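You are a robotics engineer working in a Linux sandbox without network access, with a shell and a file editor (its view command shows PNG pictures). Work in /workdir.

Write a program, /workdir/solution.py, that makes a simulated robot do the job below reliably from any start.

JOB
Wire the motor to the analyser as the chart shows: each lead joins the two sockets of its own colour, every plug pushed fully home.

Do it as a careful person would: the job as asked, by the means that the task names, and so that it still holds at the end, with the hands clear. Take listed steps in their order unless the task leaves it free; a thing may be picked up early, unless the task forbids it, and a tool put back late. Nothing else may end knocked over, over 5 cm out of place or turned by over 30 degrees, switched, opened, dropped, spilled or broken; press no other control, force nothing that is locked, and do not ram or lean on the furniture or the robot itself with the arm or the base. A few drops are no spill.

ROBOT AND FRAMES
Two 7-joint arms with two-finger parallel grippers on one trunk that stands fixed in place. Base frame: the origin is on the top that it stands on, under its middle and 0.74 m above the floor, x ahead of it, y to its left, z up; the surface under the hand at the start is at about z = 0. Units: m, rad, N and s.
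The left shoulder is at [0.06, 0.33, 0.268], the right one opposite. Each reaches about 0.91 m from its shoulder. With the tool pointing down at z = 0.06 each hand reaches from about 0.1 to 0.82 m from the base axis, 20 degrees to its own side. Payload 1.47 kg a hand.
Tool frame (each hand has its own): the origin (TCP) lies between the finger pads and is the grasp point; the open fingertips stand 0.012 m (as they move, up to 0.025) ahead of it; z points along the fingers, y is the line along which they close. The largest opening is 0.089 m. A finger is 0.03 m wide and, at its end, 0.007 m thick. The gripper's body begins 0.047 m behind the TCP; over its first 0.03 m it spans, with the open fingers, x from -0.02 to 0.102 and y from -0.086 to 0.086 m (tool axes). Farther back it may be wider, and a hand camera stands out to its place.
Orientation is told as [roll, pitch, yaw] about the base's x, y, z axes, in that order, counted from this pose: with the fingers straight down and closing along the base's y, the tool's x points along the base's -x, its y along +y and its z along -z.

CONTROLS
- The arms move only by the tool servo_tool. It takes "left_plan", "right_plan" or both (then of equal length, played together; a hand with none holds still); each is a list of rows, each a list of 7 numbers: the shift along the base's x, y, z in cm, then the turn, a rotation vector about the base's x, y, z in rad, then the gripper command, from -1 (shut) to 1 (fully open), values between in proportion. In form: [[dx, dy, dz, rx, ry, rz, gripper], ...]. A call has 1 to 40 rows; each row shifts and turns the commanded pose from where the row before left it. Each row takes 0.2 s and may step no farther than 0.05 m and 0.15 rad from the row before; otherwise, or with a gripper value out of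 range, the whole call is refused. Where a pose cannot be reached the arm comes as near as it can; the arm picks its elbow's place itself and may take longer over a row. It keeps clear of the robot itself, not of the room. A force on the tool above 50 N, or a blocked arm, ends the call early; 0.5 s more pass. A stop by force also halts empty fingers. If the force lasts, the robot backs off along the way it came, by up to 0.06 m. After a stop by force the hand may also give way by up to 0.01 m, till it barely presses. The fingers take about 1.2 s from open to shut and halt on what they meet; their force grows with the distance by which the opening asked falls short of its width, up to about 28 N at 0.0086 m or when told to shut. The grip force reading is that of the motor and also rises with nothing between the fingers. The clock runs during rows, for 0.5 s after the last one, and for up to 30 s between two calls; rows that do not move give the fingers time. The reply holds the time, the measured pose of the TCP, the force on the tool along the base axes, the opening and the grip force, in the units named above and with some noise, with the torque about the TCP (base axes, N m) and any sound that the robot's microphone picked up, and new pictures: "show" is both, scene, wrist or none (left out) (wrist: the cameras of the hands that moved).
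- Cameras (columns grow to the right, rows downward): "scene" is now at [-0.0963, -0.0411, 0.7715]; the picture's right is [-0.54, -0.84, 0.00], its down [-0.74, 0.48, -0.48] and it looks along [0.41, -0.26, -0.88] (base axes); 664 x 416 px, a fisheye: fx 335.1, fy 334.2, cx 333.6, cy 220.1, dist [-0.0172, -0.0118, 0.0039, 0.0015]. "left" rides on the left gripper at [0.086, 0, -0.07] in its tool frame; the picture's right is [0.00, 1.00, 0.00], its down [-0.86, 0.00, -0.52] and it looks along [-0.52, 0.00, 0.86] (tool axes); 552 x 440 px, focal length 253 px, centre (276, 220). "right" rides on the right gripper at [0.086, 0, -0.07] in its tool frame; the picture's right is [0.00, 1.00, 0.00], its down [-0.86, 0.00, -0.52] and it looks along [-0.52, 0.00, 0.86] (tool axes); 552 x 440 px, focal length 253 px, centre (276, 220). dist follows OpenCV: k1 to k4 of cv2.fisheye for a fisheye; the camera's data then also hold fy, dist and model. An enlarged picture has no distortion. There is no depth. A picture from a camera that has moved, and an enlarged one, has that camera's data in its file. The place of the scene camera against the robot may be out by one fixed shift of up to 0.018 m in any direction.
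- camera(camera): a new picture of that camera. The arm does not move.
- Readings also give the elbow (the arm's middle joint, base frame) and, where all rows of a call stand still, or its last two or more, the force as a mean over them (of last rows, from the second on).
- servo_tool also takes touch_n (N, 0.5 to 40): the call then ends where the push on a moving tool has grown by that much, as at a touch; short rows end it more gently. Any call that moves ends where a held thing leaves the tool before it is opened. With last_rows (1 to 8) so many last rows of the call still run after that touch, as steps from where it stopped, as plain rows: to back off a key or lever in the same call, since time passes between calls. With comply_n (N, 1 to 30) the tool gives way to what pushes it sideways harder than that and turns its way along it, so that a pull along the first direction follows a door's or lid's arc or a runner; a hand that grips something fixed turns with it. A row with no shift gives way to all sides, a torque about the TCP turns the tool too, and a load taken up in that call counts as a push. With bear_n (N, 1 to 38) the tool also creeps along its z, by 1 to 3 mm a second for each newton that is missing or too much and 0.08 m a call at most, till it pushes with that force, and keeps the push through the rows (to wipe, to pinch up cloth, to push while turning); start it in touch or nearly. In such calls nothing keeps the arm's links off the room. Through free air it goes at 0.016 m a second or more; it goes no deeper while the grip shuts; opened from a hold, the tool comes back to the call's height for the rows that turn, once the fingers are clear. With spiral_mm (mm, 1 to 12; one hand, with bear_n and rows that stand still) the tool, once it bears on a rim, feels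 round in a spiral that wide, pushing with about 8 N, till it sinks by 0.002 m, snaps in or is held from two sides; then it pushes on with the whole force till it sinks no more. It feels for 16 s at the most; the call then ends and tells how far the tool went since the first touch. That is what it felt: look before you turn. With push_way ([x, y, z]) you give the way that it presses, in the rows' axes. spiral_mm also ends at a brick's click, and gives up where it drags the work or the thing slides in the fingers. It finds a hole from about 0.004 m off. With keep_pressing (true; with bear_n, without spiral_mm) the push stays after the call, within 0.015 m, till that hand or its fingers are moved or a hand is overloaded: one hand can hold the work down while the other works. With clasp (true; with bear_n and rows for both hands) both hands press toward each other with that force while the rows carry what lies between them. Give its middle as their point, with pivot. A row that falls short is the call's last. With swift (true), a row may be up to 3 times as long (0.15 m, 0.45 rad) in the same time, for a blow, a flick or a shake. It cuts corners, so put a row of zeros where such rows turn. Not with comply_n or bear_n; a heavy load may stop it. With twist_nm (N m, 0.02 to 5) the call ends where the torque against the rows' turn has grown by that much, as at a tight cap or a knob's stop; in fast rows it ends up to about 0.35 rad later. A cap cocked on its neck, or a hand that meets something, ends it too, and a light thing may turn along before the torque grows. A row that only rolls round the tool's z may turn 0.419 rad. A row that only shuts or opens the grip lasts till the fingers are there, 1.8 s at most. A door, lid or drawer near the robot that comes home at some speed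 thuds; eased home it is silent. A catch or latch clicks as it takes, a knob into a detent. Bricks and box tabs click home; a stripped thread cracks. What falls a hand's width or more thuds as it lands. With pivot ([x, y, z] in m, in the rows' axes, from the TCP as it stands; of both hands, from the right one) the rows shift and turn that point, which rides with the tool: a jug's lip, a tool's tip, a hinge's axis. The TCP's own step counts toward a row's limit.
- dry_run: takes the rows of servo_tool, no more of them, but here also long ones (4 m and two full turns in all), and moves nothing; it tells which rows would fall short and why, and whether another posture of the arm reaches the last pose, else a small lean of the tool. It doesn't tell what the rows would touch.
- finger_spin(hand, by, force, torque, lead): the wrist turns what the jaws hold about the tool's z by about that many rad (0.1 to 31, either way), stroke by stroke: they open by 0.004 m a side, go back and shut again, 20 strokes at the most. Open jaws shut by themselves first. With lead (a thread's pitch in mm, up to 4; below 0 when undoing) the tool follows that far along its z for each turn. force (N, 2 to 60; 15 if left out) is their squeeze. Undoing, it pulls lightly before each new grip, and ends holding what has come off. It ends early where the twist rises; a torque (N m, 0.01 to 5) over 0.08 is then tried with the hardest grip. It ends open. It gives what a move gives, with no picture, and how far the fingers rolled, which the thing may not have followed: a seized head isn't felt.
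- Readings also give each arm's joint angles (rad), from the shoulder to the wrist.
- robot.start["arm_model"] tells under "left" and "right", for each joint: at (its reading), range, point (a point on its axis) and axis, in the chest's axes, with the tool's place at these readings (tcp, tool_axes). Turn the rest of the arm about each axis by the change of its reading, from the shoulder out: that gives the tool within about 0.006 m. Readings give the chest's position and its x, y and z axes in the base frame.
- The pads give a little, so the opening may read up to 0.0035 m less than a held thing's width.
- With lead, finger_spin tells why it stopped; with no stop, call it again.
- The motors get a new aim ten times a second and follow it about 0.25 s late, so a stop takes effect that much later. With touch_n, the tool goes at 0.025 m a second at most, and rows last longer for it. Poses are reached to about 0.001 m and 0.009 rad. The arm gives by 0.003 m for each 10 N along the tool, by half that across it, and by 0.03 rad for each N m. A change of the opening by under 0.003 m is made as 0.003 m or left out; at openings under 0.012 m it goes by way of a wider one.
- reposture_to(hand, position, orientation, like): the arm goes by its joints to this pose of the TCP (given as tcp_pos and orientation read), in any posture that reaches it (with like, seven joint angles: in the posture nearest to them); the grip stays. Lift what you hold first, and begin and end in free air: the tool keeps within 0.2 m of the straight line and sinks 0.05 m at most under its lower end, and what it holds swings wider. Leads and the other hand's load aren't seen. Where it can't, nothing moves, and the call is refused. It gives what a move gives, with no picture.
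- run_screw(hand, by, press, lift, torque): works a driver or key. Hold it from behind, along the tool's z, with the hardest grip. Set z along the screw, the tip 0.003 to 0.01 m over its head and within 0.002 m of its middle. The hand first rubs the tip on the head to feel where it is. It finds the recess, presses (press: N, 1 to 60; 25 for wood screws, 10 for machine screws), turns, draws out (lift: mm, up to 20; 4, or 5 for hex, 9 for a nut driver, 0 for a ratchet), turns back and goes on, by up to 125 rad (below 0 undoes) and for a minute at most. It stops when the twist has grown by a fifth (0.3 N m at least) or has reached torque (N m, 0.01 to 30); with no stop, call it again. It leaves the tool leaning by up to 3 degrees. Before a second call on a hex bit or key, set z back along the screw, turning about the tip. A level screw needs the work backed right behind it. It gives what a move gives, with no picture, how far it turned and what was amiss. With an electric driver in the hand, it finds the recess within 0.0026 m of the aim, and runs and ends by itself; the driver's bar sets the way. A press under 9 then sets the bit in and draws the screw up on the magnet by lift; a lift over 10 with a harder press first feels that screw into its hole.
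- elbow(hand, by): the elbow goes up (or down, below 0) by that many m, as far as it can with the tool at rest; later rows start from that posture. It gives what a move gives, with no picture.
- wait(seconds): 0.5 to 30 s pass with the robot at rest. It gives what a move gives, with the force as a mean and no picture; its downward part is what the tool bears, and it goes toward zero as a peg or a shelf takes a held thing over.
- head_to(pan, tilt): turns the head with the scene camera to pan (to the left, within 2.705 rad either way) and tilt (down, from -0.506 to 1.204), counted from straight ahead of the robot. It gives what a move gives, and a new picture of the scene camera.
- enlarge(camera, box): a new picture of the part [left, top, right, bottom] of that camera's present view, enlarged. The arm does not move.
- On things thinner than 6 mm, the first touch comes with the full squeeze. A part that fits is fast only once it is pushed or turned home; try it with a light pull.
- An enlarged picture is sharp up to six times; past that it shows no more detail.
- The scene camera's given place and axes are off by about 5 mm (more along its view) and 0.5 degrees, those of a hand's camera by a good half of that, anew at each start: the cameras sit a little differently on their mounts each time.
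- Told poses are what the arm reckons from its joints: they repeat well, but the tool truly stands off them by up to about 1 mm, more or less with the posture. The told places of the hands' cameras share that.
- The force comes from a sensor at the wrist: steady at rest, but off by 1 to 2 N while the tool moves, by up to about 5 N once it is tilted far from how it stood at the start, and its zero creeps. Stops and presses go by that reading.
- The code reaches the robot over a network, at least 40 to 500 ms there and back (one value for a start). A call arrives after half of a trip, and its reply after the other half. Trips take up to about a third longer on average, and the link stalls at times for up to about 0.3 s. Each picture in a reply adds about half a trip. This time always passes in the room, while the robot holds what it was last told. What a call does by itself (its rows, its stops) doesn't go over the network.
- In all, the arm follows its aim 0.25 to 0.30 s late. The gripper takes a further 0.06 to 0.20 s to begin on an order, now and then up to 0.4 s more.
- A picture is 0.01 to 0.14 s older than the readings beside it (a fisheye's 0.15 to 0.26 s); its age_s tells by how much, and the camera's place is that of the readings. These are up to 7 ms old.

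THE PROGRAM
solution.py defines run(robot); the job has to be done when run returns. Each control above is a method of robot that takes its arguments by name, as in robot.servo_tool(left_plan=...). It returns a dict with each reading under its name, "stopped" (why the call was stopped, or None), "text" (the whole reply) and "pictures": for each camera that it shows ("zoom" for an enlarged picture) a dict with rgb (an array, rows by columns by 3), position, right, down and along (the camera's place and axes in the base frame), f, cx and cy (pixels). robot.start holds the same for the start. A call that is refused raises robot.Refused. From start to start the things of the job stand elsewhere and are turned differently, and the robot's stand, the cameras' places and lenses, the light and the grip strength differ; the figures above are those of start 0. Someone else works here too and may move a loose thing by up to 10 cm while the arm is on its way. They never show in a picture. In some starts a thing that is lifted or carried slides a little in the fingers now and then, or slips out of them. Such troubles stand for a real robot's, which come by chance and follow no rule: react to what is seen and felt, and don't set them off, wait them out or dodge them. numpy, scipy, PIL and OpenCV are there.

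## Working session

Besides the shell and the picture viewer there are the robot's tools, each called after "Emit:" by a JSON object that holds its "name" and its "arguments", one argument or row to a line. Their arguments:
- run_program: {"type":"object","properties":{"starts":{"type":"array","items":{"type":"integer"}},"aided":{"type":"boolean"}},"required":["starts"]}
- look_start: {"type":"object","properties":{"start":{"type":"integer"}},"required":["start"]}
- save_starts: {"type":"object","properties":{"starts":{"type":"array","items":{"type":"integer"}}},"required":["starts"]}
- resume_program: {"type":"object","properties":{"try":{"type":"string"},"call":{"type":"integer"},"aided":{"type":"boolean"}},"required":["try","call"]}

Start 0 reads:
t: 0.0
left_tcp_pos: [0.4509, 0.1031, 0.2759]
left_orientation: [0.0, 0.0, 0.0]
left_ft_force: [0.0, 0.0, 0.0]
left_torque: [0.0, 0.0, 0.0]
left_width: 0.0888
left_grip_force: 0.0
left_joint angles: [0.45, -0.086, 0.073, 1.997, 0.005, 1.23, -2.621]
left_elbow: [0.0829, 0.315, 0.5642]
right_tcp_pos: [0.3566, -0.1616, 0.3396]
right_orientation: [-0.002, 0.0, 0.002]
right_ft_force: [0.0, 0.0, 0.0]
right_torque: [0.0, 0.0, 0.0]
right_width: 0.0888
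right_grip_force: 0.1
right_joint angles: [1.091, -0.524, -0.429, 2.157, -0.211, 1.471, -2.409]
right_elbow: [0.0309, -0.433, 0.546]
chest position: [0.0, 0.0001, 0.2679]
chest axes: [[1.0, 0.0, 0.0], [0.0, 1.0, 0.0], [0.0, 0.0, 1.0]]
head pan, tilt: [-0.574, 1.066]
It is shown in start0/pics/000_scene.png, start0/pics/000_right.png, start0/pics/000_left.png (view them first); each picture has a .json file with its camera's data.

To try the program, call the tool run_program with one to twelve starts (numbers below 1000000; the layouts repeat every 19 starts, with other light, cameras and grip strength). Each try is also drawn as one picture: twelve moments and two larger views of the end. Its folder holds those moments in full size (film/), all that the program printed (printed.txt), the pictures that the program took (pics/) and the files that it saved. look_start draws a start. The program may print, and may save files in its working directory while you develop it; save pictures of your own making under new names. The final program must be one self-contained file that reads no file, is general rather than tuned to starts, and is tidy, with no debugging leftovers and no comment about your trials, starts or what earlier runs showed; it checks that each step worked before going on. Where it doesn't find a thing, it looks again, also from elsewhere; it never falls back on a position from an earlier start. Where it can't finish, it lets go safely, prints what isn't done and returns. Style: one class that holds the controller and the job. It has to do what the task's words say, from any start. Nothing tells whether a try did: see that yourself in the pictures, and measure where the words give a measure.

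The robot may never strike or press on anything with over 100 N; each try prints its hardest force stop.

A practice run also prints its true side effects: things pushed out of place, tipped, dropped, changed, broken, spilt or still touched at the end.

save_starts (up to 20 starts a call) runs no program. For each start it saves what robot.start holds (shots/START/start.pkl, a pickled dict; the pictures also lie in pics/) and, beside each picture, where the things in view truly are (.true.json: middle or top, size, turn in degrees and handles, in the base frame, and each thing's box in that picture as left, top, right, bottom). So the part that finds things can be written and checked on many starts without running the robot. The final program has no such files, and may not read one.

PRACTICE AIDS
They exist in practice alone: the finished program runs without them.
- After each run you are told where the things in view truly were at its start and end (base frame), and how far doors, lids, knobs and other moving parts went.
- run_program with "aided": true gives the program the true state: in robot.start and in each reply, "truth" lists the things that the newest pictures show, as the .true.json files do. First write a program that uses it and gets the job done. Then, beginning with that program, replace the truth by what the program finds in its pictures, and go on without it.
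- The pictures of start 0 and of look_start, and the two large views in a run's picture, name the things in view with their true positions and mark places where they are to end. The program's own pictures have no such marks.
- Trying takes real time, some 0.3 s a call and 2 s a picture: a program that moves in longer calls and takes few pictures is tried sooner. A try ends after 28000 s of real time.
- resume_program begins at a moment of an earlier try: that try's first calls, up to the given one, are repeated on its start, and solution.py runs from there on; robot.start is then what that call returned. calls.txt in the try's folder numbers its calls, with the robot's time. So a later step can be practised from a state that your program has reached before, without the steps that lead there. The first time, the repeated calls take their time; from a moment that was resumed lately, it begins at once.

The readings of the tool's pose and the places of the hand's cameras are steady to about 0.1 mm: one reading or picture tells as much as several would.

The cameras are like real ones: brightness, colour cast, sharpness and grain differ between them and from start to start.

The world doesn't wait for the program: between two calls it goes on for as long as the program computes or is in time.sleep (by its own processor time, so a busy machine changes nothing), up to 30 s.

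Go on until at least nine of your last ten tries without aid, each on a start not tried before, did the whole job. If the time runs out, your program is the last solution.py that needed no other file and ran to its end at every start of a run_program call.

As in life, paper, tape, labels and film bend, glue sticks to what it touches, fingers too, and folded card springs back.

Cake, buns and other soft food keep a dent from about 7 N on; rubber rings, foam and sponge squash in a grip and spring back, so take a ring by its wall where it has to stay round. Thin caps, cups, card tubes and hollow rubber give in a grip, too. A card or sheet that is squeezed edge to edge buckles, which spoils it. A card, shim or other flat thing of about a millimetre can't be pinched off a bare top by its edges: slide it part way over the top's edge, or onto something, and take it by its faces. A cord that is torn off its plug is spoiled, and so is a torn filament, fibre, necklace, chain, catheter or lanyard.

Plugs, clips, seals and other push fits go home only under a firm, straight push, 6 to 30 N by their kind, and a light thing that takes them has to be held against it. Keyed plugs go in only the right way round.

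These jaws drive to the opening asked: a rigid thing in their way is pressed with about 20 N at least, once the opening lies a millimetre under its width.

```bash
cd /workdir; ls -laR . | head -50; cat start0/pics/*.json; nproc; free -g; python3 -c "import cv2, scipy, numpy; print(cv2.__version__, scipy.__version__, numpy.__version__)"; pip list 2>/dev/null
```

```text
.:
total 16
drwxr-xr-x  4 agent agent 4096 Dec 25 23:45 .
drwxr-xr-x 22 root  root  4096 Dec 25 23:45 ..
drwxr-xr-x  2 agent agent 4096 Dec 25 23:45 pics
drwxr-xr-x  3 agent agent 4096 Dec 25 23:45 start0

./pics:
total 8
drwxr-xr-x 2 agent agent 4096 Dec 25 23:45 .
drwxr-xr-x 4 agent agent 4096 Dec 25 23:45 ..

./start0:
total 12
drwxr-xr-x 3 agent agent 4096 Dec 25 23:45 .
drwxr-xr-x 4 agent agent 4096 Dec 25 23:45 ..
drwxr-xr-x 2 agent agent 4096 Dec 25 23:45 pics

./start0/pics:
total 1116
drwxr-xr-x 2 agent agent   4096 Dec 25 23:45 .
drwxr-xr-x 3 agent agent   4096 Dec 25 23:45 ..
-rw-r--r-- 1 agent agent    197 Jan  1  1970 000_left.json
-rw-r--r-- 1 agent agent 355363 Jan  1  1970 000_left.png
-rw-r--r-- 1 agent agent    198 Jan  1  1970 000_right.json
-rw-r--r-- 1 agent agent 370755 Jan  1  1970 000_right.png
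-rw-r--r-- 1 agent agent    278 Jan  1  1970 000_scene.json
-rw-r--r-- 1 agent agent 390710 Jan  1  1970 000_scene.png
{"position": [0.3637, 0.1039, 0.3459], "right": [0.0006, 1.0, -0.0005], "down": [0.8557, -0.0002, 0.5174], "along": [0.5174, -0.0008, -0.8557], "f": 252.6, "cx": 276.0, "cy": 220.0, "age_s": 0.047}{"position": [0.2704, -0.1621, 0.4103], "right": [-0.0008, 1.0, -0.0027], "down": [0.8561, 0.0021, 0.5168], "along": [0.5168, -0.0019, -0.8561], "f": 252.6, "cx": 276.0, "cy": 220.0, "age_s": 0.015}{"position": [-0.0963, -0.0411, 0.7715], "right": [-0.5431, -0.8397, 0.0], "down": [-0.7351, 0.4755, -0.4833], "along": [0.4058, -0.2625, -0.8754], "f": 335.1, "cx": 333.6, "cy": 220.1, "fy": 334.2, "dist": [-0.0172, -0.0118, 0.0039, 0.0015], "model": "fisheye", "age_s": 0.198}2
               total        used        free      shared  buff/cache   available
Mem:               3           0           3           0           0           3
Swap:              0           0           0
4.12.0 1.16.1 2.3.5
```

View /workdir/start0/pics/000_scene.png

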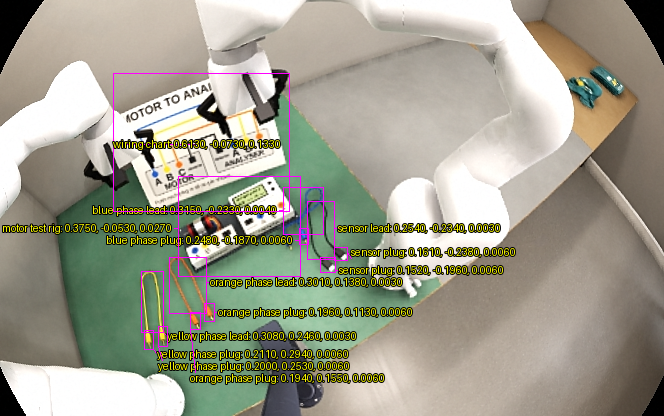

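View /workdir/start0/pics/000_right.png

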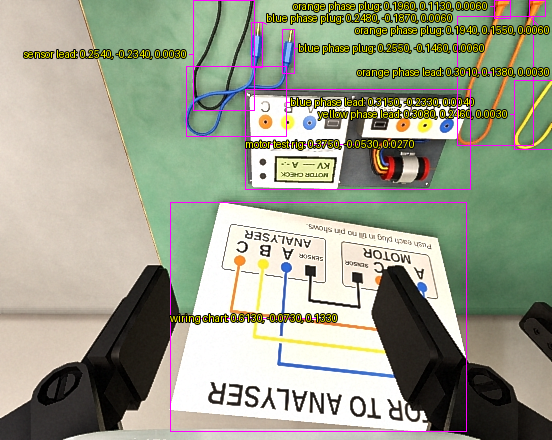

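View /workdir/start0/pics/000_left.png

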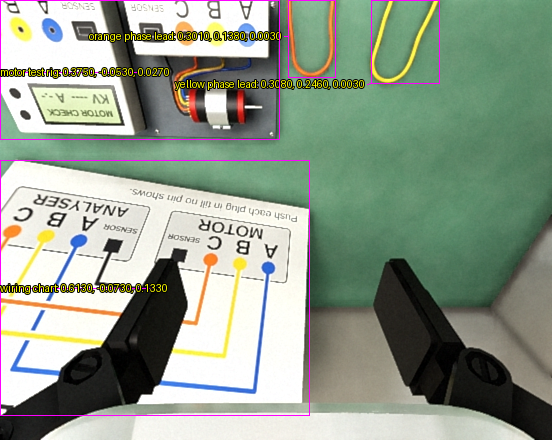

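Emit:
{"name": "save_starts", "arguments": {
  "starts": [0,1,2,3,4,5,6,7,8,9,10,11,12,13,14,15,16,17,18]
}}

```text
shots/0: start.pkl, pics/000_scene.true.json, pics/000_right.true.json, pics/000_left.true.json
shots/1: start.pkl, pics/000_scene.true.json, pics/000_right.true.json, pics/000_left.true.json
shots/2: start.pkl, pics/000_scene.true.json, pics/000_right.true.json, pics/000_left.true.json
shots/3: start.pkl, pics/000_scene.true.json, pics/000_right.true.json, pics/000_left.true.json
shots/4: start.pkl, pics/000_scene.true.json, pics/000_right.true.json, pics/000_left.true.json
shots/5: start.pkl, pics/000_scene.true.json, pics/000_right.true.json, pics/000_left.true.json
shots/6: start.pkl, pics/000_scene.true.json, pics/000_right.true.json, pics/000_left.true.json
shots/7: start.pkl, pics/000_scene.true.json, pics/000_right.true.json, pics/000_left.true.json
shots/8: start.pkl, pics/000_scene.true.json, pics/000_right.true.json, pics/000_left.true.json
shots/9: start.pkl, pics/000_scene.true.json, pics/000_right.true.json, pics/000_left.true.json
shots/10: start.pkl, pics/000_scene.true.json, pics/000_right.true.json, pics/000_left.true.json
shots/11: start.pkl, pics/000_scene.true.json, pics/000_right.true.json, pics/000_left.true.json
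shots/12: start.pkl, pics/000_scene.true.json, pics/000_right.true.json, pics/000_left.true.json
shots/13: start.pkl, pics/000_scene.true.json, pics/000_right.true.json, pics/000_left.true.json
shots/14: start.pkl, pics/000_scene.true.json, pics/000_right.true.json, pics/000_left.true.json
shots/15: start.pkl, pics/000_scene.true.json, pics/000_right.true.json, pics/000_left.true.json
shots/16: start.pkl, pics/000_scene.true.json, pics/000_right.true.json, pics/000_left.true.json
shots/17: start.pkl, pics/000_scene.true.json, pics/000_right.true.json, pics/000_left.true.json
shots/18: start.pkl, pics/000_scene.true.json, pics/000_right.true.json, pics/000_left.true.json
```

```bash
cd /workdir; ls -R shots/0; cat shots/0/pics/000_scene.true.json; python3 -c "
import pickle
d=pickle.load(open('shots/0/start.pkl','rb'))
for k,v in d.items():
    if k=='pictures':
        for c,p in v.items(): print(c,{a:(b if a!='rgb' else b.shape) for a,b in p.items()})
    else: print(k,repr(v))
"
```

```text
shots/0:
pics
start.pkl

shots/0/pics:
000_left.json
000_left.png
000_left.true.json
000_right.json
000_right.png
000_right.true.json
000_scene.json
000_scene.png
000_scene.true.json
{"time_s": 0.0, "things": [{"name": "blue phase lead", "centre": [0.315, -0.233, 0.004], "corners": [[0.278, -0.15, 0.006], [0.34, -0.296, 0.003], [0.362, -0.284, 0.002], [0.283, -0.151, 0.006]], "top_z": 0.006, "box": [283, 187, 323, 234]}, {"name": "blue phase plug", "centre": [0.255, -0.146, 0.006], "size": [0.013, 0.013, 0.048], "yaw": 81.0, "tilt": 90, "foot_top_z": [0.0, 0.013]}, {"name": "blue phase plug", "centre": [0.248, -0.187, 0.006], "size": [0.013, 0.013, 0.048], "yaw": 81.0, "tilt": 90, "foot_top_z": [0.0, 0.013], "box": [299, 228, 308, 244]}, {"name": "yellow phase lead", "centre": [0.308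, 0.246, 0.003], "corners": [[0.222, 0.247, 0.006], [0.373, 0.216, 0.002], [0.381, 0.243, 0.002], [0.233, 0.287, 0.006]], "top_z": 0.006, "box": [141, 271, 163, 332]}, {"name": "yellow phase plug", "centre": [0.211, 0.294, 0.006], "size": [0.013, 0.013, 0.048], "yaw": 75.0, "tilt": 90, "foot_top_z": [0.0, 0.013], "box": [144, 330, 153, 349]}, {"name": "yellow phase plug", "centre": [0.2, 0.253, 0.006], "size": [0.013, 0.013, 0.048], "yaw": 75.0, "tilt": 90, "foot_top_z": [0.0, 0.013], "box": [158, 326, 167, 346]}, {"name": "orange phase lead", "centre": [0.301, 0.138, 0.003], "corners": [[0.217, 0.156, 0.006], [0.219, 0.114, 0.006], [0.372, 0.129, 0.002], [0.371, 0.157, 0.002]], "top_z": 0.006, "box": [169, 257, 206, 313]}, {"name": "orange phase plug", "centre": [0.194, 0.155, 0.006], "size": [0.013, 0.013, 0.048], "yaw": 92.0, "tilt": 90, "foot_top_z": [0.0, 0.013], "box": [190, 312, 200, 329]}, {"name": "orange phase plug", "centre": [0.196, 0.113, 0.006], "size": [0.013, 0.013, 0.048], "yaw": 92.0, "tilt": 90, "foot_top_z": [0.0, 0.013], "box": [204, 303, 214, 321]}, {"name": "sensor lead", "centre": [0.254, -0.234, 0.003], "corners": [[0.181, -0.233, 0.006], [0.316, -0.276, 0.002], [0.325, -0.253, 0.002], [0.173, -0.192, 0.006]], "top_z": 0.006, "box": [307, 201, 334, 259]}, {"name": "sensor plug", "centre": [0.152, -0.196, 0.006], "size": [0.017, 0.012, 0.043], "yaw": 102.0, "tilt": 90, "foot_top_z": [0.0, 0.012], "box": [320, 257, 335, 272]}, {"name": "sensor plug", "centre": [0.161, -0.238, 0.006], "size": [0.017, 0.012, 0.043], "yaw": 102.0, "tilt": 90, "foot_top_z": [0.0, 0.012], "box": [334, 247, 347, 260]}, {"name": "wiring chart", "centre": [0.613, -0.073, 0.133], "size": [0.42, 0.193, 0.265], "yaw": -101.0, "tilt": 0, "foot_top_z": [0.0, 0.265], "box": [113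, 73, 289, 211]}, {"name": "motor test rig", "centre": [0.375, -0.053, 0.027], "size": [0.31, 0.144, 0.053], "yaw": -91.0, "tilt": 0, "foot_top_z": [0.0, 0.053], "box": [178, 176, 300, 276]}]}stopped None
text 't: 0.0\nleft_tcp_pos: [0.4509, 0.1031, 0.2759]\nleft_orientation: [0.0, 0.0, 0.0]\nleft_ft_force: [0.0, 0.0, 0.0]\nleft_torque: [0.0, 0.0, 0.0]\nleft_width: 0.0888\nleft_grip_force: 0.0\nleft_joint angles: [0.45, -0.086, 0.073, 1.997, 0.005, 1.23, -2.621]\nleft_elbow: [0.0829, 0.315, 0.5642]\nright_tcp_pos: [0.3566, -0.1616, 0.3396]\nright_orientation: [-0.002, 0.0, 0.002]\nright_ft_force: [0.0, 0.0, 0.0]\nright_torque: [0.0, 0.0, 0.0]\nright_width: 0.0888\nright_grip_force: 0.1\nright_joint angles: [1.091, -0.524, -0.429, 2.157, -0.211, 1.471, -2.409]\nright_elbow: [0.0309, -0.433, 0.546]\nchest position: [0.0, 0.0001, 0.2679]\nchest axes: [[1.0, 0.0, 0.0], [0.0, 1.0, 0.0], [0.0, 0.0, 1.0]]\nhead pan, tilt: [-0.574, 1.066]'
t 0.0
left_tcp_pos [0.4509, 0.1031, 0.2759]
left_orientation [0.0, 0.0, 0.0]
left_ft_force [0.0, 0.0, 0.0]
left_torque [0.0, 0.0, 0.0]
left_width 0.0888
left_grip_force 0.0
left_joint angles [0.45, -0.086, 0.073, 1.997, 0.005, 1.23, -2.621]
left_elbow [0.0829, 0.315, 0.5642]
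right_tcp_pos [0.3566, -0.1616, 0.3396]
right_orientation [-0.002, 0.0, 0.002]
right_ft_force [0.0, 0.0, 0.0]
right_torque [0.0, 0.0, 0.0]
right_width 0.0888
right_grip_force 0.1
right_joint angles [1.091, -0.524, -0.429, 2.157, -0.211, 1.471, -2.409]
right_elbow [0.0309, -0.433, 0.546]
chest position [0.0, 0.0001, 0.2679]
chest axes [[1.0, 0.0, 0.0], [0.0, 1.0, 0.0], [0.0, 0.0, 1.0]]
head pan, tilt [-0.574, 1.066]
scene {'position': array([-0.0963, -0.0411,  0.7715]), 'right': array([-0.5431, -0.8397,  0.    ]), 'down': array([-0.7351,  0.4755, -0.4833]), 'along': array([ 0.4058, -0.2625, -0.8754]), 'f': 335.1, 'cx': 333.6, 'cy': 220.1, 'fy': 334.2, 'dist': array([-0.0172, -0.0118,  0.0039,  0.0015]), 'model': 'fisheye', 'age_s': 0.198, 'rgb': (416, 664, 3)}
right {'position': array([ 0.2704, -0.1621,  0.4103]), 'right': array([-8.0e-04,  1.0e+00, -2.7e-03]), 'down': array([0.8561, 0.0021, 0.5168]), 'along': array([ 0.5168, -0.0019, -0.8561]), 'f': 252.6, 'cx': 276.0, 'cy': 220.0, 'age_s': 0.015, 'rgb': (440, 552, 3)}
left {'position': array([0.3637, 0.1039, 0.3459]), 'right': array([ 6.e-04,  1.e+00, -5.e-04]), 'down': array([ 8.557e-01, -2.000e-04,  5.174e-01]), 'along': array([ 5.174e-01, -8.000e-04, -8.557e-01]), 'f': 252.6, 'cx': 276.0, 'cy': 220.0, 'age_s': 0.047, 'rgb': (440, 552, 3)}
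arm_model {'left': {'at': [0.44995, -0.08535, 0.0733, 1.99683, 0.00611, 1.23046, -2.62079], 'range': [[-3.05433, 3.05433], [-2.02458, 2.05949], [-3.05433, 3.05433], [-0.05236, 3.15905], [-3.05433, 3.05433], [-1.65806, 3.10669], [-3.05433, 3.05433]], 'point': [[0.06, 0.33, 0.0], [0.06, 0.33, 0.0], [0.0375, 0.3409, 0.292], [0.0828, 0.3147, 0.2964], [0.385, 0.1408, 0.2549], [0.385, 0.1408, 0.2549], [0.4509, 0.103, 0.1579]], 'axis': [[0.0, 0.0, -1.0], [0.435, 0.9004, 0.0], [0.0767, -0.037, -0.9964], [0.4995, 0.8663, 0.0062], [-0.8175, 0.4689, 0.3344], [0.4977, 0.8673, 0.0006], [0.0002, -0.0008, 1.0]], 'slides': [False, False, False, False, False, False, False], 'tcp': [0.4509, 0.1031, 0.0081], 'tool_axes': [[-1.0, 0.0003, 0.0002], [0.0003, 1.0, 0.0008], [-0.0002, 0.0008, -1.0]]}, 'right': {'at': [1.09013, -0.52395, -0.4297, 2.15758, -0.21153, 1.47131, -2.4089], 'range': [[-3.05433, 3.05433], [-2.02458, 2.05949], [-3.05433, 3.05433], [-0.05236, 3.15905], [-3.05433, 3.05433], [-1.65806, 3.10669], [-3.05433, 3.05433]], 'point': [[0.06, -0.33, 0.0], [0.06, -0.33, 0.0], [-0.0078, -0.46, 0.2537], [0.0307, -0.4334, 0.2776], [0.3003, -0.2121, 0.3185], [0.3003, -0.2121, 0.3185], [0.3567, -0.1614, 0.2214]], 'axis': [[0.0, 0.0, 1.0], [-0.8867, 0.4623, 0.0], [-0.2313, -0.4436, 0.8659], [-0.6393, 0.7402, 0.2084], [0.7388, 0.6664, -0.1007], [-0.6698, 0.7425, -0.0005], [-0.0008, -0.0013, -1.0]], 'slides': [False, False, False, False, False, False, False], 'tcp': [0.3565, -0.1616, 0.0716], 'tool_axes': [[-1.0, -0.0013, 0.0008], [-0.0013, 1.0, -0.0013], [-0.0008, -0.0013, -1.0]]}}
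```

```bash
cd /workdir; mkdir -p tmp; python3 -c "
import cv2, numpy as np
ims=[cv2.imread(f'shots/{i}/pics/000_scene.png') for i in range(19)]
ims.append(np.zeros_like(ims[0]))
for k in range(0,20,6):
    s=ims[k:k+6]
    while len(s)<6: s.append(np.zeros_like(ims[0]))
    cv2.imwrite(f'tmp/m{k}.png',np.vstack([np.hstack(s[j:j+2]) for j in (0,2,4)]))
"
```

```text
(no output)
```

View /workdir/tmp/m0.png

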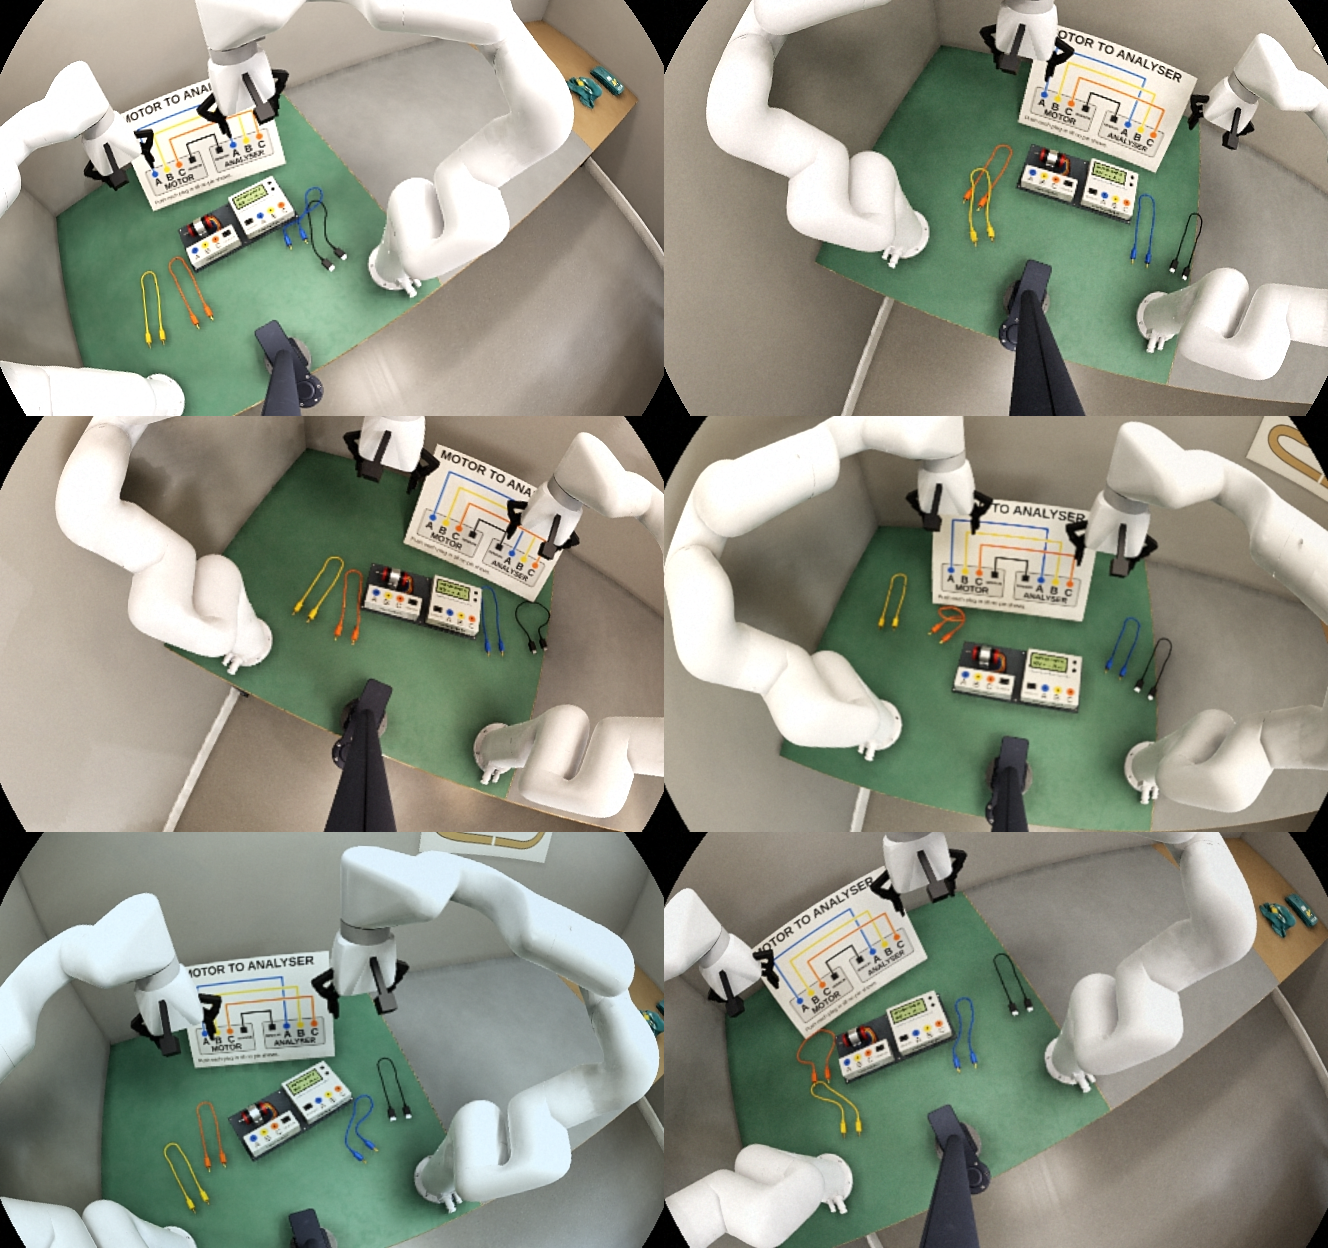

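View /workdir/tmp/m6.png

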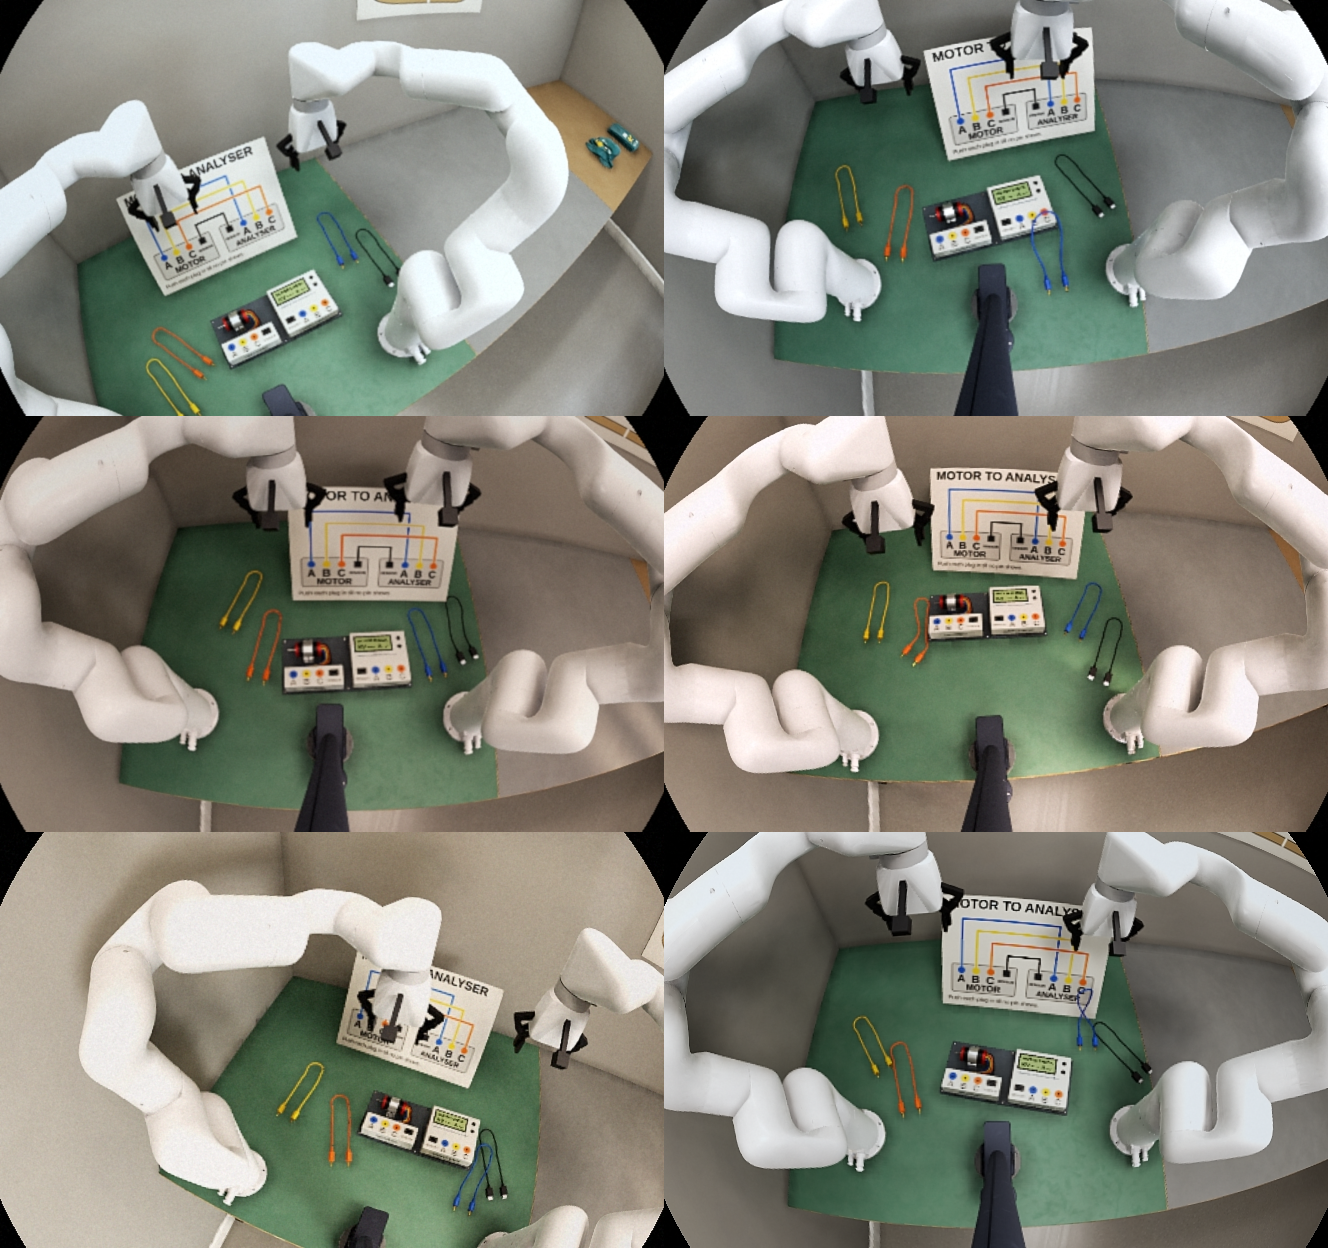

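```bash
cd /workdir; python3 -c "
import json,pickle
for i in range(19):
    th={}
    for c in ['scene','left','right']:
        for t in json.load(open(f'shots/{i}/pics/000_{c}.true.json'))['things']:
            th[(t['name'],tuple(t['centre']))]=t
    d=pickle.load(open(f'shots/{i}/start.pkl','rb'))
    print('==',i,d['left_tcp_pos'],d['right_tcp_pos'],d['chest position'],d['head pan, tilt'])
    s=''
    for k,t in sorted(th.items()):
        if 'lead' in t['name']: continue
        s+='%s %.3f %.3f y%d'%(t['name'].replace(' phase plug','').replace(' plug','').replace('motor test ','').replace('wiring ',''),t['centre'][0],t['centre'][1],t['yaw'])+(' %s'%t['size'] if ('rig' in t['name'] or 'chart' in t['name']) else '')+' | '
    print(s)
"
```

```text
== 0 [0.4509, 0.1031, 0.2759] [0.3566, -0.1616, 0.3396] [0.0, 0.0001, 0.2679] [-0.574, 1.066]
blue 0.248 -0.187 y81 | blue 0.255 -0.146 y81 | rig 0.375 -0.053 y-91 [0.31, 0.144, 0.053] | orange 0.194 0.155 y92 | orange 0.196 0.113 y92 | sensor 0.152 -0.196 y102 | sensor 0.161 -0.238 y102 | chart 0.613 -0.073 y-101 [0.42, 0.193, 0.265] | yellow 0.200 0.253 y75 | yellow 0.211 0.294 y75 | 
== 1 [0.3645, 0.1425, 0.3237] [0.4393, -0.2847, 0.2588] [0.0, -0.0002, 0.268] [0.337, 1.201]
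blue 0.193 -0.224 y92 | blue 0.195 -0.266 y92 | rig 0.341 -0.043 y-89 [0.31, 0.144, 0.053] | orange 0.200 0.177 y82 | orange 0.206 0.218 y82 | sensor 0.195 -0.385 y77 | sensor 0.204 -0.344 y77 | chart 0.560 -0.043 y-92 [0.42, 0.193, 0.265] | yellow 0.109 0.165 y123 | yellow 0.132 0.130 y123 | 
== 2 [0.3678, 0.1346, 0.3376] [0.4255, -0.1817, 0.2766] [-0.0002, -0.0, 0.268] [0.431, 1.201]
blue 0.295 -0.226 y115 | blue 0.312 -0.264 y115 | rig 0.346 -0.025 y-81 [0.31, 0.144, 0.053] | orange 0.175 0.139 y99 | orange 0.182 0.098 y99 | sensor 0.357 -0.356 y125 | sensor 0.381 -0.390 y125 | chart 0.595 -0.127 y-90 [0.42, 0.193, 0.265] | yellow 0.188 0.215 y86 | yellow 0.191 0.257 y86 | 
== 3 [0.4198, 0.1942, 0.314] [0.3744, -0.1145, 0.3149] [0.0, 0.0, 0.268] [0.175, 1.049]
blue 0.302 -0.252 y69 | blue 0.317 -0.213 y69 | rig 0.250 0.013 y-91 [0.31, 0.144, 0.053] | orange 0.323 0.218 y56 | orange 0.346 0.253 y56 | sensor 0.257 -0.339 y64 | sensor 0.275 -0.301 y64 | chart 0.531 0.077 y-88 [0.42, 0.193, 0.265] | yellow 0.338 0.412 y98 | yellow 0.344 0.370 y98 | 
== 4 [0.3726, 0.1191, 0.3391] [0.3352, -0.2024, 0.3583] [-0.0001, -0.0001, 0.2679] [-0.314, 0.901]
blue 0.182 -0.167 y118 | blue 0.202 -0.204 y118 | rig 0.359 -0.044 y-73 [0.31, 0.144, 0.053] | orange 0.268 0.198 y93 | orange 0.270 0.156 y93 | sensor 0.261 -0.330 y80 | sensor 0.268 -0.288 y80 | chart 0.630 -0.022 y-102 [0.42, 0.193, 0.265] | yellow 0.169 0.260 y109 | yellow 0.183 0.221 y109 | 
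== 5 [0.3959, 0.2398, 0.3089] [0.3641, -0.1428, 0.3567] [-0.0, -0.0, 0.268] [-0.483, 1.201]
blue 0.171 -0.123 y79 | blue 0.179 -0.082 y79 | rig 0.323 0.036 y-94 [0.31, 0.144, 0.053] | orange 0.312 0.236 y78 | orange 0.321 0.277 y78 | sensor 0.241 -0.316 y79 | sensor 0.249 -0.275 y79 | chart 0.575 0.080 y-81 [0.42, 0.193, 0.265] | yellow 0.145 0.203 y71 | yellow 0.159 0.242 y71 | 
== 6 [0.4615, 0.0333, 0.2644] [0.4602, -0.3155, 0.2659] [0.0001, -0.0, 0.2679] [-0.538, 0.888]
blue 0.312 -0.347 y82 | blue 0.318 -0.306 y82 | rig 0.254 -0.077 y-91 [0.31, 0.144, 0.053] | orange 0.205 0.158 y122 | orange 0.228 0.122 y122 | sensor 0.203 -0.383 y88 | chart 0.552 -0.034 y-91 [0.42, 0.193, 0.265] | yellow 0.115 0.243 y107 | yellow 0.127 0.203 y107 | 
== 7 [0.416, 0.2029, 0.2605] [0.3773, -0.1044, 0.3243] [0.0001, 0.0, 0.2679] [-0.051, 1.201]
blue 0.041 -0.123 y97 | blue 0.045 -0.165 y97 | rig 0.214 0.002 y-78 [0.31, 0.144, 0.053] | orange 0.134 0.211 y84 | orange 0.138 0.253 y84 | sensor 0.218 -0.268 y122 | sensor 0.240 -0.304 y122 | chart 0.519 -0.085 y-79 [0.42, 0.193, 0.265] | yellow 0.220 0.377 y109 | yellow 0.233 0.337 y109 | 
== 8 [0.3792, 0.0957, 0.3063] [0.3528, -0.1698, 0.3544] [0.0001, -0.0001, 0.2679] [0.012, 1.122]
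blue 0.178 -0.240 y102 | blue 0.186 -0.281 y102 | rig 0.201 -0.036 y-86 [0.31, 0.144, 0.053] | orange 0.165 0.156 y81 | orange 0.171 0.198 y81 | sensor 0.219 -0.331 y110 | sensor 0.233 -0.370 y110 | chart 0.479 -0.104 y-89 [0.42, 0.193, 0.265] | yellow 0.298 0.248 y72 | yellow 0.310 0.288 y72 | 
== 9 [0.3589, 0.1562, 0.3233] [0.3453, -0.1852, 0.3554] [-0.0, 0.0001, 0.2681] [-0.063, 1.08]
blue 0.292 -0.254 y57 | blue 0.315 -0.218 y57 | rig 0.372 -0.007 y-91 [0.31, 0.144, 0.053] | orange 0.255 0.170 y53 | orange 0.281 0.203 y53 | sensor 0.168 -0.299 y62 | sensor 0.188 -0.262 y62 | chart 0.604 -0.080 y-99 [0.42, 0.193, 0.265] | yellow 0.331 0.279 y87 | yellow 0.333 0.321 y87 | 
== 10 [0.3826, 0.0813, 0.286] [0.4076, -0.2196, 0.3259] [0.0, -0.0, 0.2681] [0.379, 0.883]
blue 0.168 -0.226 y87 | blue 0.170 -0.184 y87 | rig 0.335 -0.047 y-91 [0.31, 0.144, 0.053] | orange 0.184 0.143 y110 | orange 0.199 0.104 y110 | sensor 0.218 -0.266 y109 | sensor 0.232 -0.305 y109 | chart 0.619 0.051 y-93 [0.42, 0.193, 0.265] | yellow 0.256 0.275 y85 | yellow 0.260 0.317 y85 | 
== 11 [0.3676, 0.1354, 0.3565] [0.4067, -0.2207, 0.2628] [-0.0, -0.0001, 0.2681] [-0.012, 1.124]
blue 0.300 -0.260 y86 | blue 0.302 -0.218 y86 | rig 0.208 -0.027 y-102 [0.31, 0.144, 0.053] | orange 0.129 0.230 y105 | orange 0.140 0.189 y105 | sensor 0.200 -0.361 y125 | sensor 0.224 -0.395 y125 | chart 0.497 -0.076 y-98 [0.42, 0.193, 0.265] | yellow 0.230 0.311 y122 | yellow 0.252 0.276 y122 | 
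== 12 [0.3763, 0.1089, 0.3049] [0.3991, -0.2331, 0.287] [0.0, 0.0, 0.2681] [0.438, 0.817]
blue 0.226 -0.213 y82 | blue 0.232 -0.171 y82 | rig 0.363 -0.051 y-95 [0.31, 0.144, 0.053] | orange 0.220 0.204 y117 | orange 0.239 0.166 y117 | sensor 0.303 -0.347 y114 | sensor 0.320 -0.386 y114 | chart 0.644 -0.029 y-91 [0.42, 0.193, 0.265] | yellow 0.159 0.298 y100 | yellow 0.166 0.256 y100 | 
== 13 [0.4373, 0.1509, 0.2844] [0.4032, -0.2276, 0.2953] [0.0, 0.0, 0.268] [-0.108, 1.201]
blue 0.156 -0.189 y112 | blue 0.171 -0.228 y112 | rig 0.390 -0.040 y-83 [0.31, 0.144, 0.053] | orange 0.228 0.169 y99 | orange 0.235 0.127 y99 | sensor 0.169 -0.288 y120 | sensor 0.189 -0.324 y120 | chart 0.641 -0.013 y-96 [0.42, 0.193, 0.265] | yellow 0.193 0.276 y114 | yellow 0.210 0.238 y114 | 
== 14 [0.3641, 0.1452, 0.3548] [0.4203, -0.1942, 0.2728] [-0.0002, -0.0001, 0.2681] [-0.08, 1.201]
blue 0.127 -0.214 y113 | blue 0.144 -0.253 y113 | rig 0.280 -0.044 y-99 [0.31, 0.144, 0.053] | orange 0.100 0.051 y73 | orange 0.112 0.091 y73 | sensor 0.341 -0.341 y103 | sensor 0.350 -0.382 y103 | chart 0.568 0.014 y-92 [0.42, 0.193, 0.265] | yellow 0.148 0.256 y89 | yellow 0.149 0.297 y89 | 
== 15 [0.3761, 0.1074, 0.3235] [0.3903, -0.249, 0.2869] [0.0001, 0.0001, 0.2679] [0.113, 1.08]
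blue 0.051 -0.221 y89 | blue 0.052 -0.179 y89 | rig 0.279 -0.041 y-100 [0.31, 0.144, 0.053] | orange 0.228 0.184 y80 | orange 0.235 0.225 y80 | sensor 0.154 -0.288 y59 | sensor 0.175 -0.252 y59 | chart 0.510 0.006 y-84 [0.42, 0.193, 0.265] | yellow 0.241 0.356 y92 | yellow 0.243 0.314 y92 | 
== 16 [0.3406, 0.1926, 0.3489] [0.4459, -0.211, 0.2553] [0.0001, 0.0001, 0.2679] [0.496, 1.201]
blue 0.333 -0.211 y98 | blue 0.339 -0.253 y98 | rig 0.270 0.008 y-106 [0.31, 0.144, 0.053] | orange 0.134 0.228 y79 | orange 0.143 0.269 y79 | sensor 0.178 -0.279 y65 | sensor 0.196 -0.241 y65 | chart 0.535 0.060 y-91 [0.42, 0.193, 0.265] | yellow 0.197 0.321 y72 | yellow 0.211 0.360 y72 | 
== 17 [0.3808, 0.0908, 0.308] [0.3555, -0.1644, 0.35] [-0.0, 0.0, 0.2678] [-0.517, 0.831]
blue 0.157 -0.153 y74 | blue 0.169 -0.113 y74 | rig 0.364 -0.037 y-75 [0.31, 0.144, 0.053] | orange 0.310 0.198 y82 | orange 0.317 0.239 y82 | sensor 0.355 -0.381 y58 | sensor 0.377 -0.346 y58 | chart 0.643 -0.091 y-97 [0.42, 0.193, 0.265] | yellow 0.202 0.267 y85 | yellow 0.206 0.308 y85 | 
== 18 [0.4672, 0.2513, 0.2945] [0.4379, -0.1484, 0.2891] [-0.0001, -0.0002, 0.2681] [-0.394, 1.052]
blue 0.111 -0.139 y72 | blue 0.124 -0.099 y72 | rig 0.278 0.030 y-97 [0.31, 0.144, 0.053] | orange 0.243 0.253 y86 | orange 0.246 0.295 y85 | sensor 0.269 -0.248 y101 | sensor 0.277 -0.289 y101 | chart 0.564 0.110 y-98 [0.42, 0.193, 0.265] | yellow 0.152 0.278 y87 | yellow 0.155 0.319 y87 | 
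```

```bash
cd /workdir; cat > solution.py <<'EOF'
import numpy as np, time, os, sys
from scipy.spatial.transform import Rotation as Rot
R0=np.diag([-1.,1,-1])
def ori(r=0,p=0,y=0): return Rot.from_euler('xyz',[r,p,y]).as_matrix()@R0
class C:
    def __init__(s,robot):
        s.r=robot; s.st=robot.start; s.g={'left':1,'right':1}
    def pose(s,h): return np.array(s.st[h+'_tcp_pos']), ori(*s.st[h+'_orientation'])
    def move(s,h,p,R,g=None,step=0.04,**k):
        p0,Ra=s.pose(h)
        if g is not None: s.g[h]=g
        d=np.array(p)-p0; w=Rot.from_matrix(R@Ra.T).as_rotvec()
        n=int(max(1,np.ceil(np.linalg.norm(d)/step),np.ceil(np.linalg.norm(w)/0.13)))
        rows=[[*(d*100/n),*(w/n),s.g[h]]]*n
        t=time.time()
        s.st=s.r.servo_tool(**{h+'_plan':[[float(x) for x in r] for r in rows]},**k)
        print(h,np.round(p,4),'->',s.st[h+'_tcp_pos'],s.st[h+'_orientation'],s.st['stopped'],s.st['t'],time.time()-t)
    def look(s,h,c,R):
        s.move(h,np.array(c)-R@np.array([0.086,0,-0.07]),R,show='wrist')
def run(robot):
    print(os.getcwd(),os.listdir('.'),sys.version)
    c=C(robot)
    R=ori(0,0.543,0)
    c.move('right',[0.33,-0.3,0.3],R)
    c.look('left',[0.33,0.03,0.22],R)
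    print(c.st['text'])
    z=robot.enlarge(camera='left',box=[150,120,400,320]); print(z['text'],{k:(v if k!='rgb' else v.shape) for k,v in z['pictures']['zoom'].items()})
    c.look('left',[0.33,-0.06,0.22],R)
    robot.enlarge(camera='left',box=[200,160,350,280])
    c.look('left',[0.20,0.14,0.18],R)
    robot.enlarge(camera='left',box=[200,160,350,280])
    c.look('right',[0.17,-0.21,0.18],R)
    robot.enlarge(camera='right',box=[200,160,350,280])
    c.look('right',[0.22,-0.21,0.16],ori(0,0,0))
    c.look('left',[0.2,0.14,0.3],R)
    c.look('right',[0.2,-0.1,0.16],ori(0,-0.4,0))
    robot.enlarge(camera='right',box=[176,140,376,300])
    robot.head_to(pan=0,tilt=1.15)
    robot.enlarge(camera='scene',box=[230,130,430,290])
EOF
```

```text
(no output)
```

Emit:
{"name": "run_program", "arguments": {
  "starts": [0],
  "aided": true
}}

```text
start 0: the program ran to its end; ended at 17 s after 15 calls; force stops 0; side effects: none; picture: runs/002_start0/film.png
truly, at the start (base frame, m): blue phase lead middle [0.315, -0.233, 0.004]; blue phase plug middle [0.255, -0.146, 0.006], turned 81.0 degrees; blue phase plug middle [0.248, -0.187, 0.006], turned 81.0 degrees; yellow phase lead middle [0.308, 0.246, 0.003]; yellow phase plug middle [0.211, 0.294, 0.006], turned 75.0 degrees; yellow phase plug middle [0.2, 0.253, 0.006], turned 75.0 degrees; orange phase lead middle [0.301, 0.138, 0.003]; orange phase plug middle [0.194, 0.155, 0.006], turned 92.0 degrees; orange phase plug middle [0.196, 0.113, 0.006], turned 92.0 degrees; sensor lead middle [0.254, -0.234, 0.003]; sensor plug middle [0.152, -0.196, 0.006], turned 102.0 degrees; sensor plug middle [0.161, -0.238, 0.006], turned 102.0 degrees; wiring chart middle [0.613, -0.073, 0.133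], turned -101.0 degrees; motor test rig middle [0.375, -0.053, 0.027], turned -91.0 degrees
truly, at the end (base frame, m): blue phase lead middle [0.315, -0.233, 0.004]; blue phase plug middle [0.255, -0.146, 0.006], turned 81.0 degrees; blue phase plug middle [0.248, -0.187, 0.006], turned 81.0 degrees; yellow phase lead middle [0.308, 0.246, 0.003]; yellow phase plug middle [0.211, 0.294, 0.006], turned 75.0 degrees; yellow phase plug middle [0.2, 0.253, 0.006], turned 75.0 degrees; orange phase lead middle [0.301, 0.138, 0.003]; orange phase plug middle [0.194, 0.155, 0.006], turned 92.0 degrees; orange phase plug middle [0.196, 0.113, 0.006], turned 92.0 degrees; sensor lead middle [0.254, -0.234, 0.003]; sensor plug middle [0.152, -0.196, 0.006], turned 102.0 degrees; sensor plug middle [0.161, -0.238, 0.006], turned 102.0 degrees; motor test rig middle [0.375, -0.053, 0.027], turned -91.0 degrees; wiring chart middle [0.613, -0.073, 0.133], turned -101.0 degrees
/workdir/runs/002_start0 ['.link', 'solution.py', 'printed.txt', 'pics'] 3.13.15 (main, Aug  5 2026, 12:25:43) [GCC 15.3.0]
right [ 0.33 -0.3   0.3 ] -> [0.3298, -0.3002, 0.3004] [0.004, 0.545, 0.001] None 1.6 0.48638486862182617
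left [0.3675 0.03   0.1156] -> [0.3669, 0.0297, 0.1158] [0.004, 0.541, 0.0] None 3.5 0.8557116985321045
t: 3.5
left_tcp_pos: [0.3669, 0.0297, 0.1158]
left_orientation: [0.004, 0.541, 0.0]
left_ft_force: [0.2, 0.2, -0.6]
left_torque: [-0.04, 0.06, 0.02]
left_width: 0.0888
left_grip_force: 0.1
left_joint angles: [0.482, 0.354, 0.148, 1.929, 0.264, 1.323, -2.635]
left_elbow: [0.1901, 0.2538, 0.5251]
right_tcp_pos: [0.3301, -0.3002, 0.3004]
right_orientation: [0.002, 0.543, 0.0]
right_ft_force: [-0.6, 0.5, 0.1]
right_torque: [-0.07, -0.09, 0.05]
right_width: 0.0888
right_grip_force: 0.1
right_joint angles: [1.03, -0.368, -0.819, 2.068, -0.106, 1.859, -2.826]
right_elbow: [0.0559, -0.4119, 0.5541]
left joints allow a turn about the tool's z of: [0.524, -5.934]
chest position: [0.0, 0.0001, 0.2679]
chest axes: [[1.0, -0.0001, 0.0], [0.0001, 1.0, 0.0], [0.0, 0.0, 1.0]]
head pan, tilt: [-0.574, 1.066]
2.20 times; it has an f, cx and cy of its own {'position': array([0.3282, 0.0305, 0.2198]), 'right': array([1.5e-03, 1.0e+00, 8.0e-04]), 'down': array([ 1.    , -0.0015,  0.0026]), 'along': array([ 2.6e-03,  8.0e-04, -1.0e+00]), 'f': 555.7, 'cx': 278.2, 'cy': 220.0, 'age_s': 0.029, 'rgb': (440, 552, 3)}
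left [ 0.3675 -0.06    0.1156] -> [0.3675, -0.0597, 0.1148] [-0.002, 0.548, -0.004] None 5.0 0.6258895397186279
left [0.2375 0.14   0.0756] -> [0.2373, 0.1402, 0.0759] [-0.002, 0.539, 0.002] None 7.3 1.0373306274414062
right [ 0.2075 -0.21    0.0756] -> [0.2075, -0.2096, 0.075] [0.0, 0.545, 0.002] None 9.7 0.9494657516479492
right [ 0.306 -0.21   0.09 ] -> [0.306, -0.2103, 0.0901] [-0.003, 0.0, -0.002] None 11.6 0.7370479106903076
left [0.2375 0.14   0.1956] -> [0.2378, 0.1403, 0.1959] [0.002, 0.541, 0.005] None 13.0 0.8489079475402832
right [ 0.3065 -0.1     0.129 ] -> [0.3061, -0.0999, 0.129] [-0.002, -0.407, 0.0] None 14.5 0.7289724349975586
```

```bash
cd /workdir; ls -R runs/002_start0; cat runs/002_start0/calls.txt
```

```text
runs/002_start0:
calls.txt
film
film.png
pics
printed.txt
solution.py

runs/002_start0/film:
00_0s.png
01_0s.png
02_5s.png
03_5s.png
04_5s.png
05_12s.png
06_12s.png
07_16s.png
08_16s.png
09_16s.png
10_17s.png
11_17s.png

runs/002_start0/pics:
000_left.json
000_left.png
000_right.json
000_right.png
000_scene.json
000_scene.png
002_left.json
002_left.png
003_zoom.json
003_zoom.png
004_left.json
004_left.png
005_zoom.json
005_zoom.png
007_left.json
007_left.png
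008_zoom.json
008_zoom.png
009_right.json
009_right.png
010_zoom.json
010_zoom.png
011_right.json
011_right.png
013_left.json
013_left.png
014_right.json
014_right.png
015_zoom.json
015_zoom.png
016_scene.json
016_scene.png
017_zoom.json
017_zoom.png
1 1.6 s servo_tool
2 3.5 s servo_tool
3 3.6 s enlarge
4 5.0 s servo_tool
5 5.2 s enlarge
6 7.3 s servo_tool
7 7.5 s enlarge
8 9.7 s servo_tool
9 9.9 s enlarge
10 11.6 s servo_tool
11 13.0 s servo_tool
12 14.5 s servo_tool
13 14.7 s enlarge
14 16.2 s head_to
15 16.4 s enlarge
```

View /workdir/runs/002_start0/film.png

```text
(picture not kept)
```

```bash
cd /workdir; cat > mont.py <<'EOF'
import sys, cv2, numpy as np, glob, os
def mont(files, out, cols=2, scale=1.0):
    ims=[]
    for f in files:
        im=cv2.imread(f) if isinstance(f,str) else f
        if scale!=1: im=cv2.resize(im,None,fx=scale,fy=scale,interpolation=cv2.INTER_AREA if scale<1 else cv2.INTER_CUBIC)
        if isinstance(f,str): cv2.putText(im,os.path.basename(f)[:-4],(3,14),0,0.5,(255,0,255),1)
        ims.append(im)
    h=max(i.shape[0] for i in ims); w=max(i.shape[1] for i in ims)
    rows=(len(ims)+cols-1)//cols
    M=np.zeros((rows*h,cols*w,3),np.uint8)
    for k,i in enumerate(ims): M[k//cols*h:k//cols*h+i.shape[0],k%cols*w:k%cols*w+i.shape[1]]=i
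    cv2.imwrite(out,M)
if __name__=='__main__':
    # mont.py run cols scale n1 n2 ...
    run=glob.glob(f'runs/{sys.argv[1]}*')[0]
    fs=[]
    for n in sys.argv[4:]:
        if '-' in n:
            a,b=n.split('-')
            for k in range(int(a),int(b)+1): fs+=sorted(glob.glob(f'{run}/pics/{k:03d}_*.png'))
        else: fs+=sorted(glob.glob(f'{run}/pics/{int(n):03d}_*.png'))
    mont(fs,'tmp/m.png',int(sys.argv[2]),float(sys.argv[3]))
EOF
python3 mont.py 002 3 1 2 3 4 5 7 8 9 10 15
```

```text
(no output)
```

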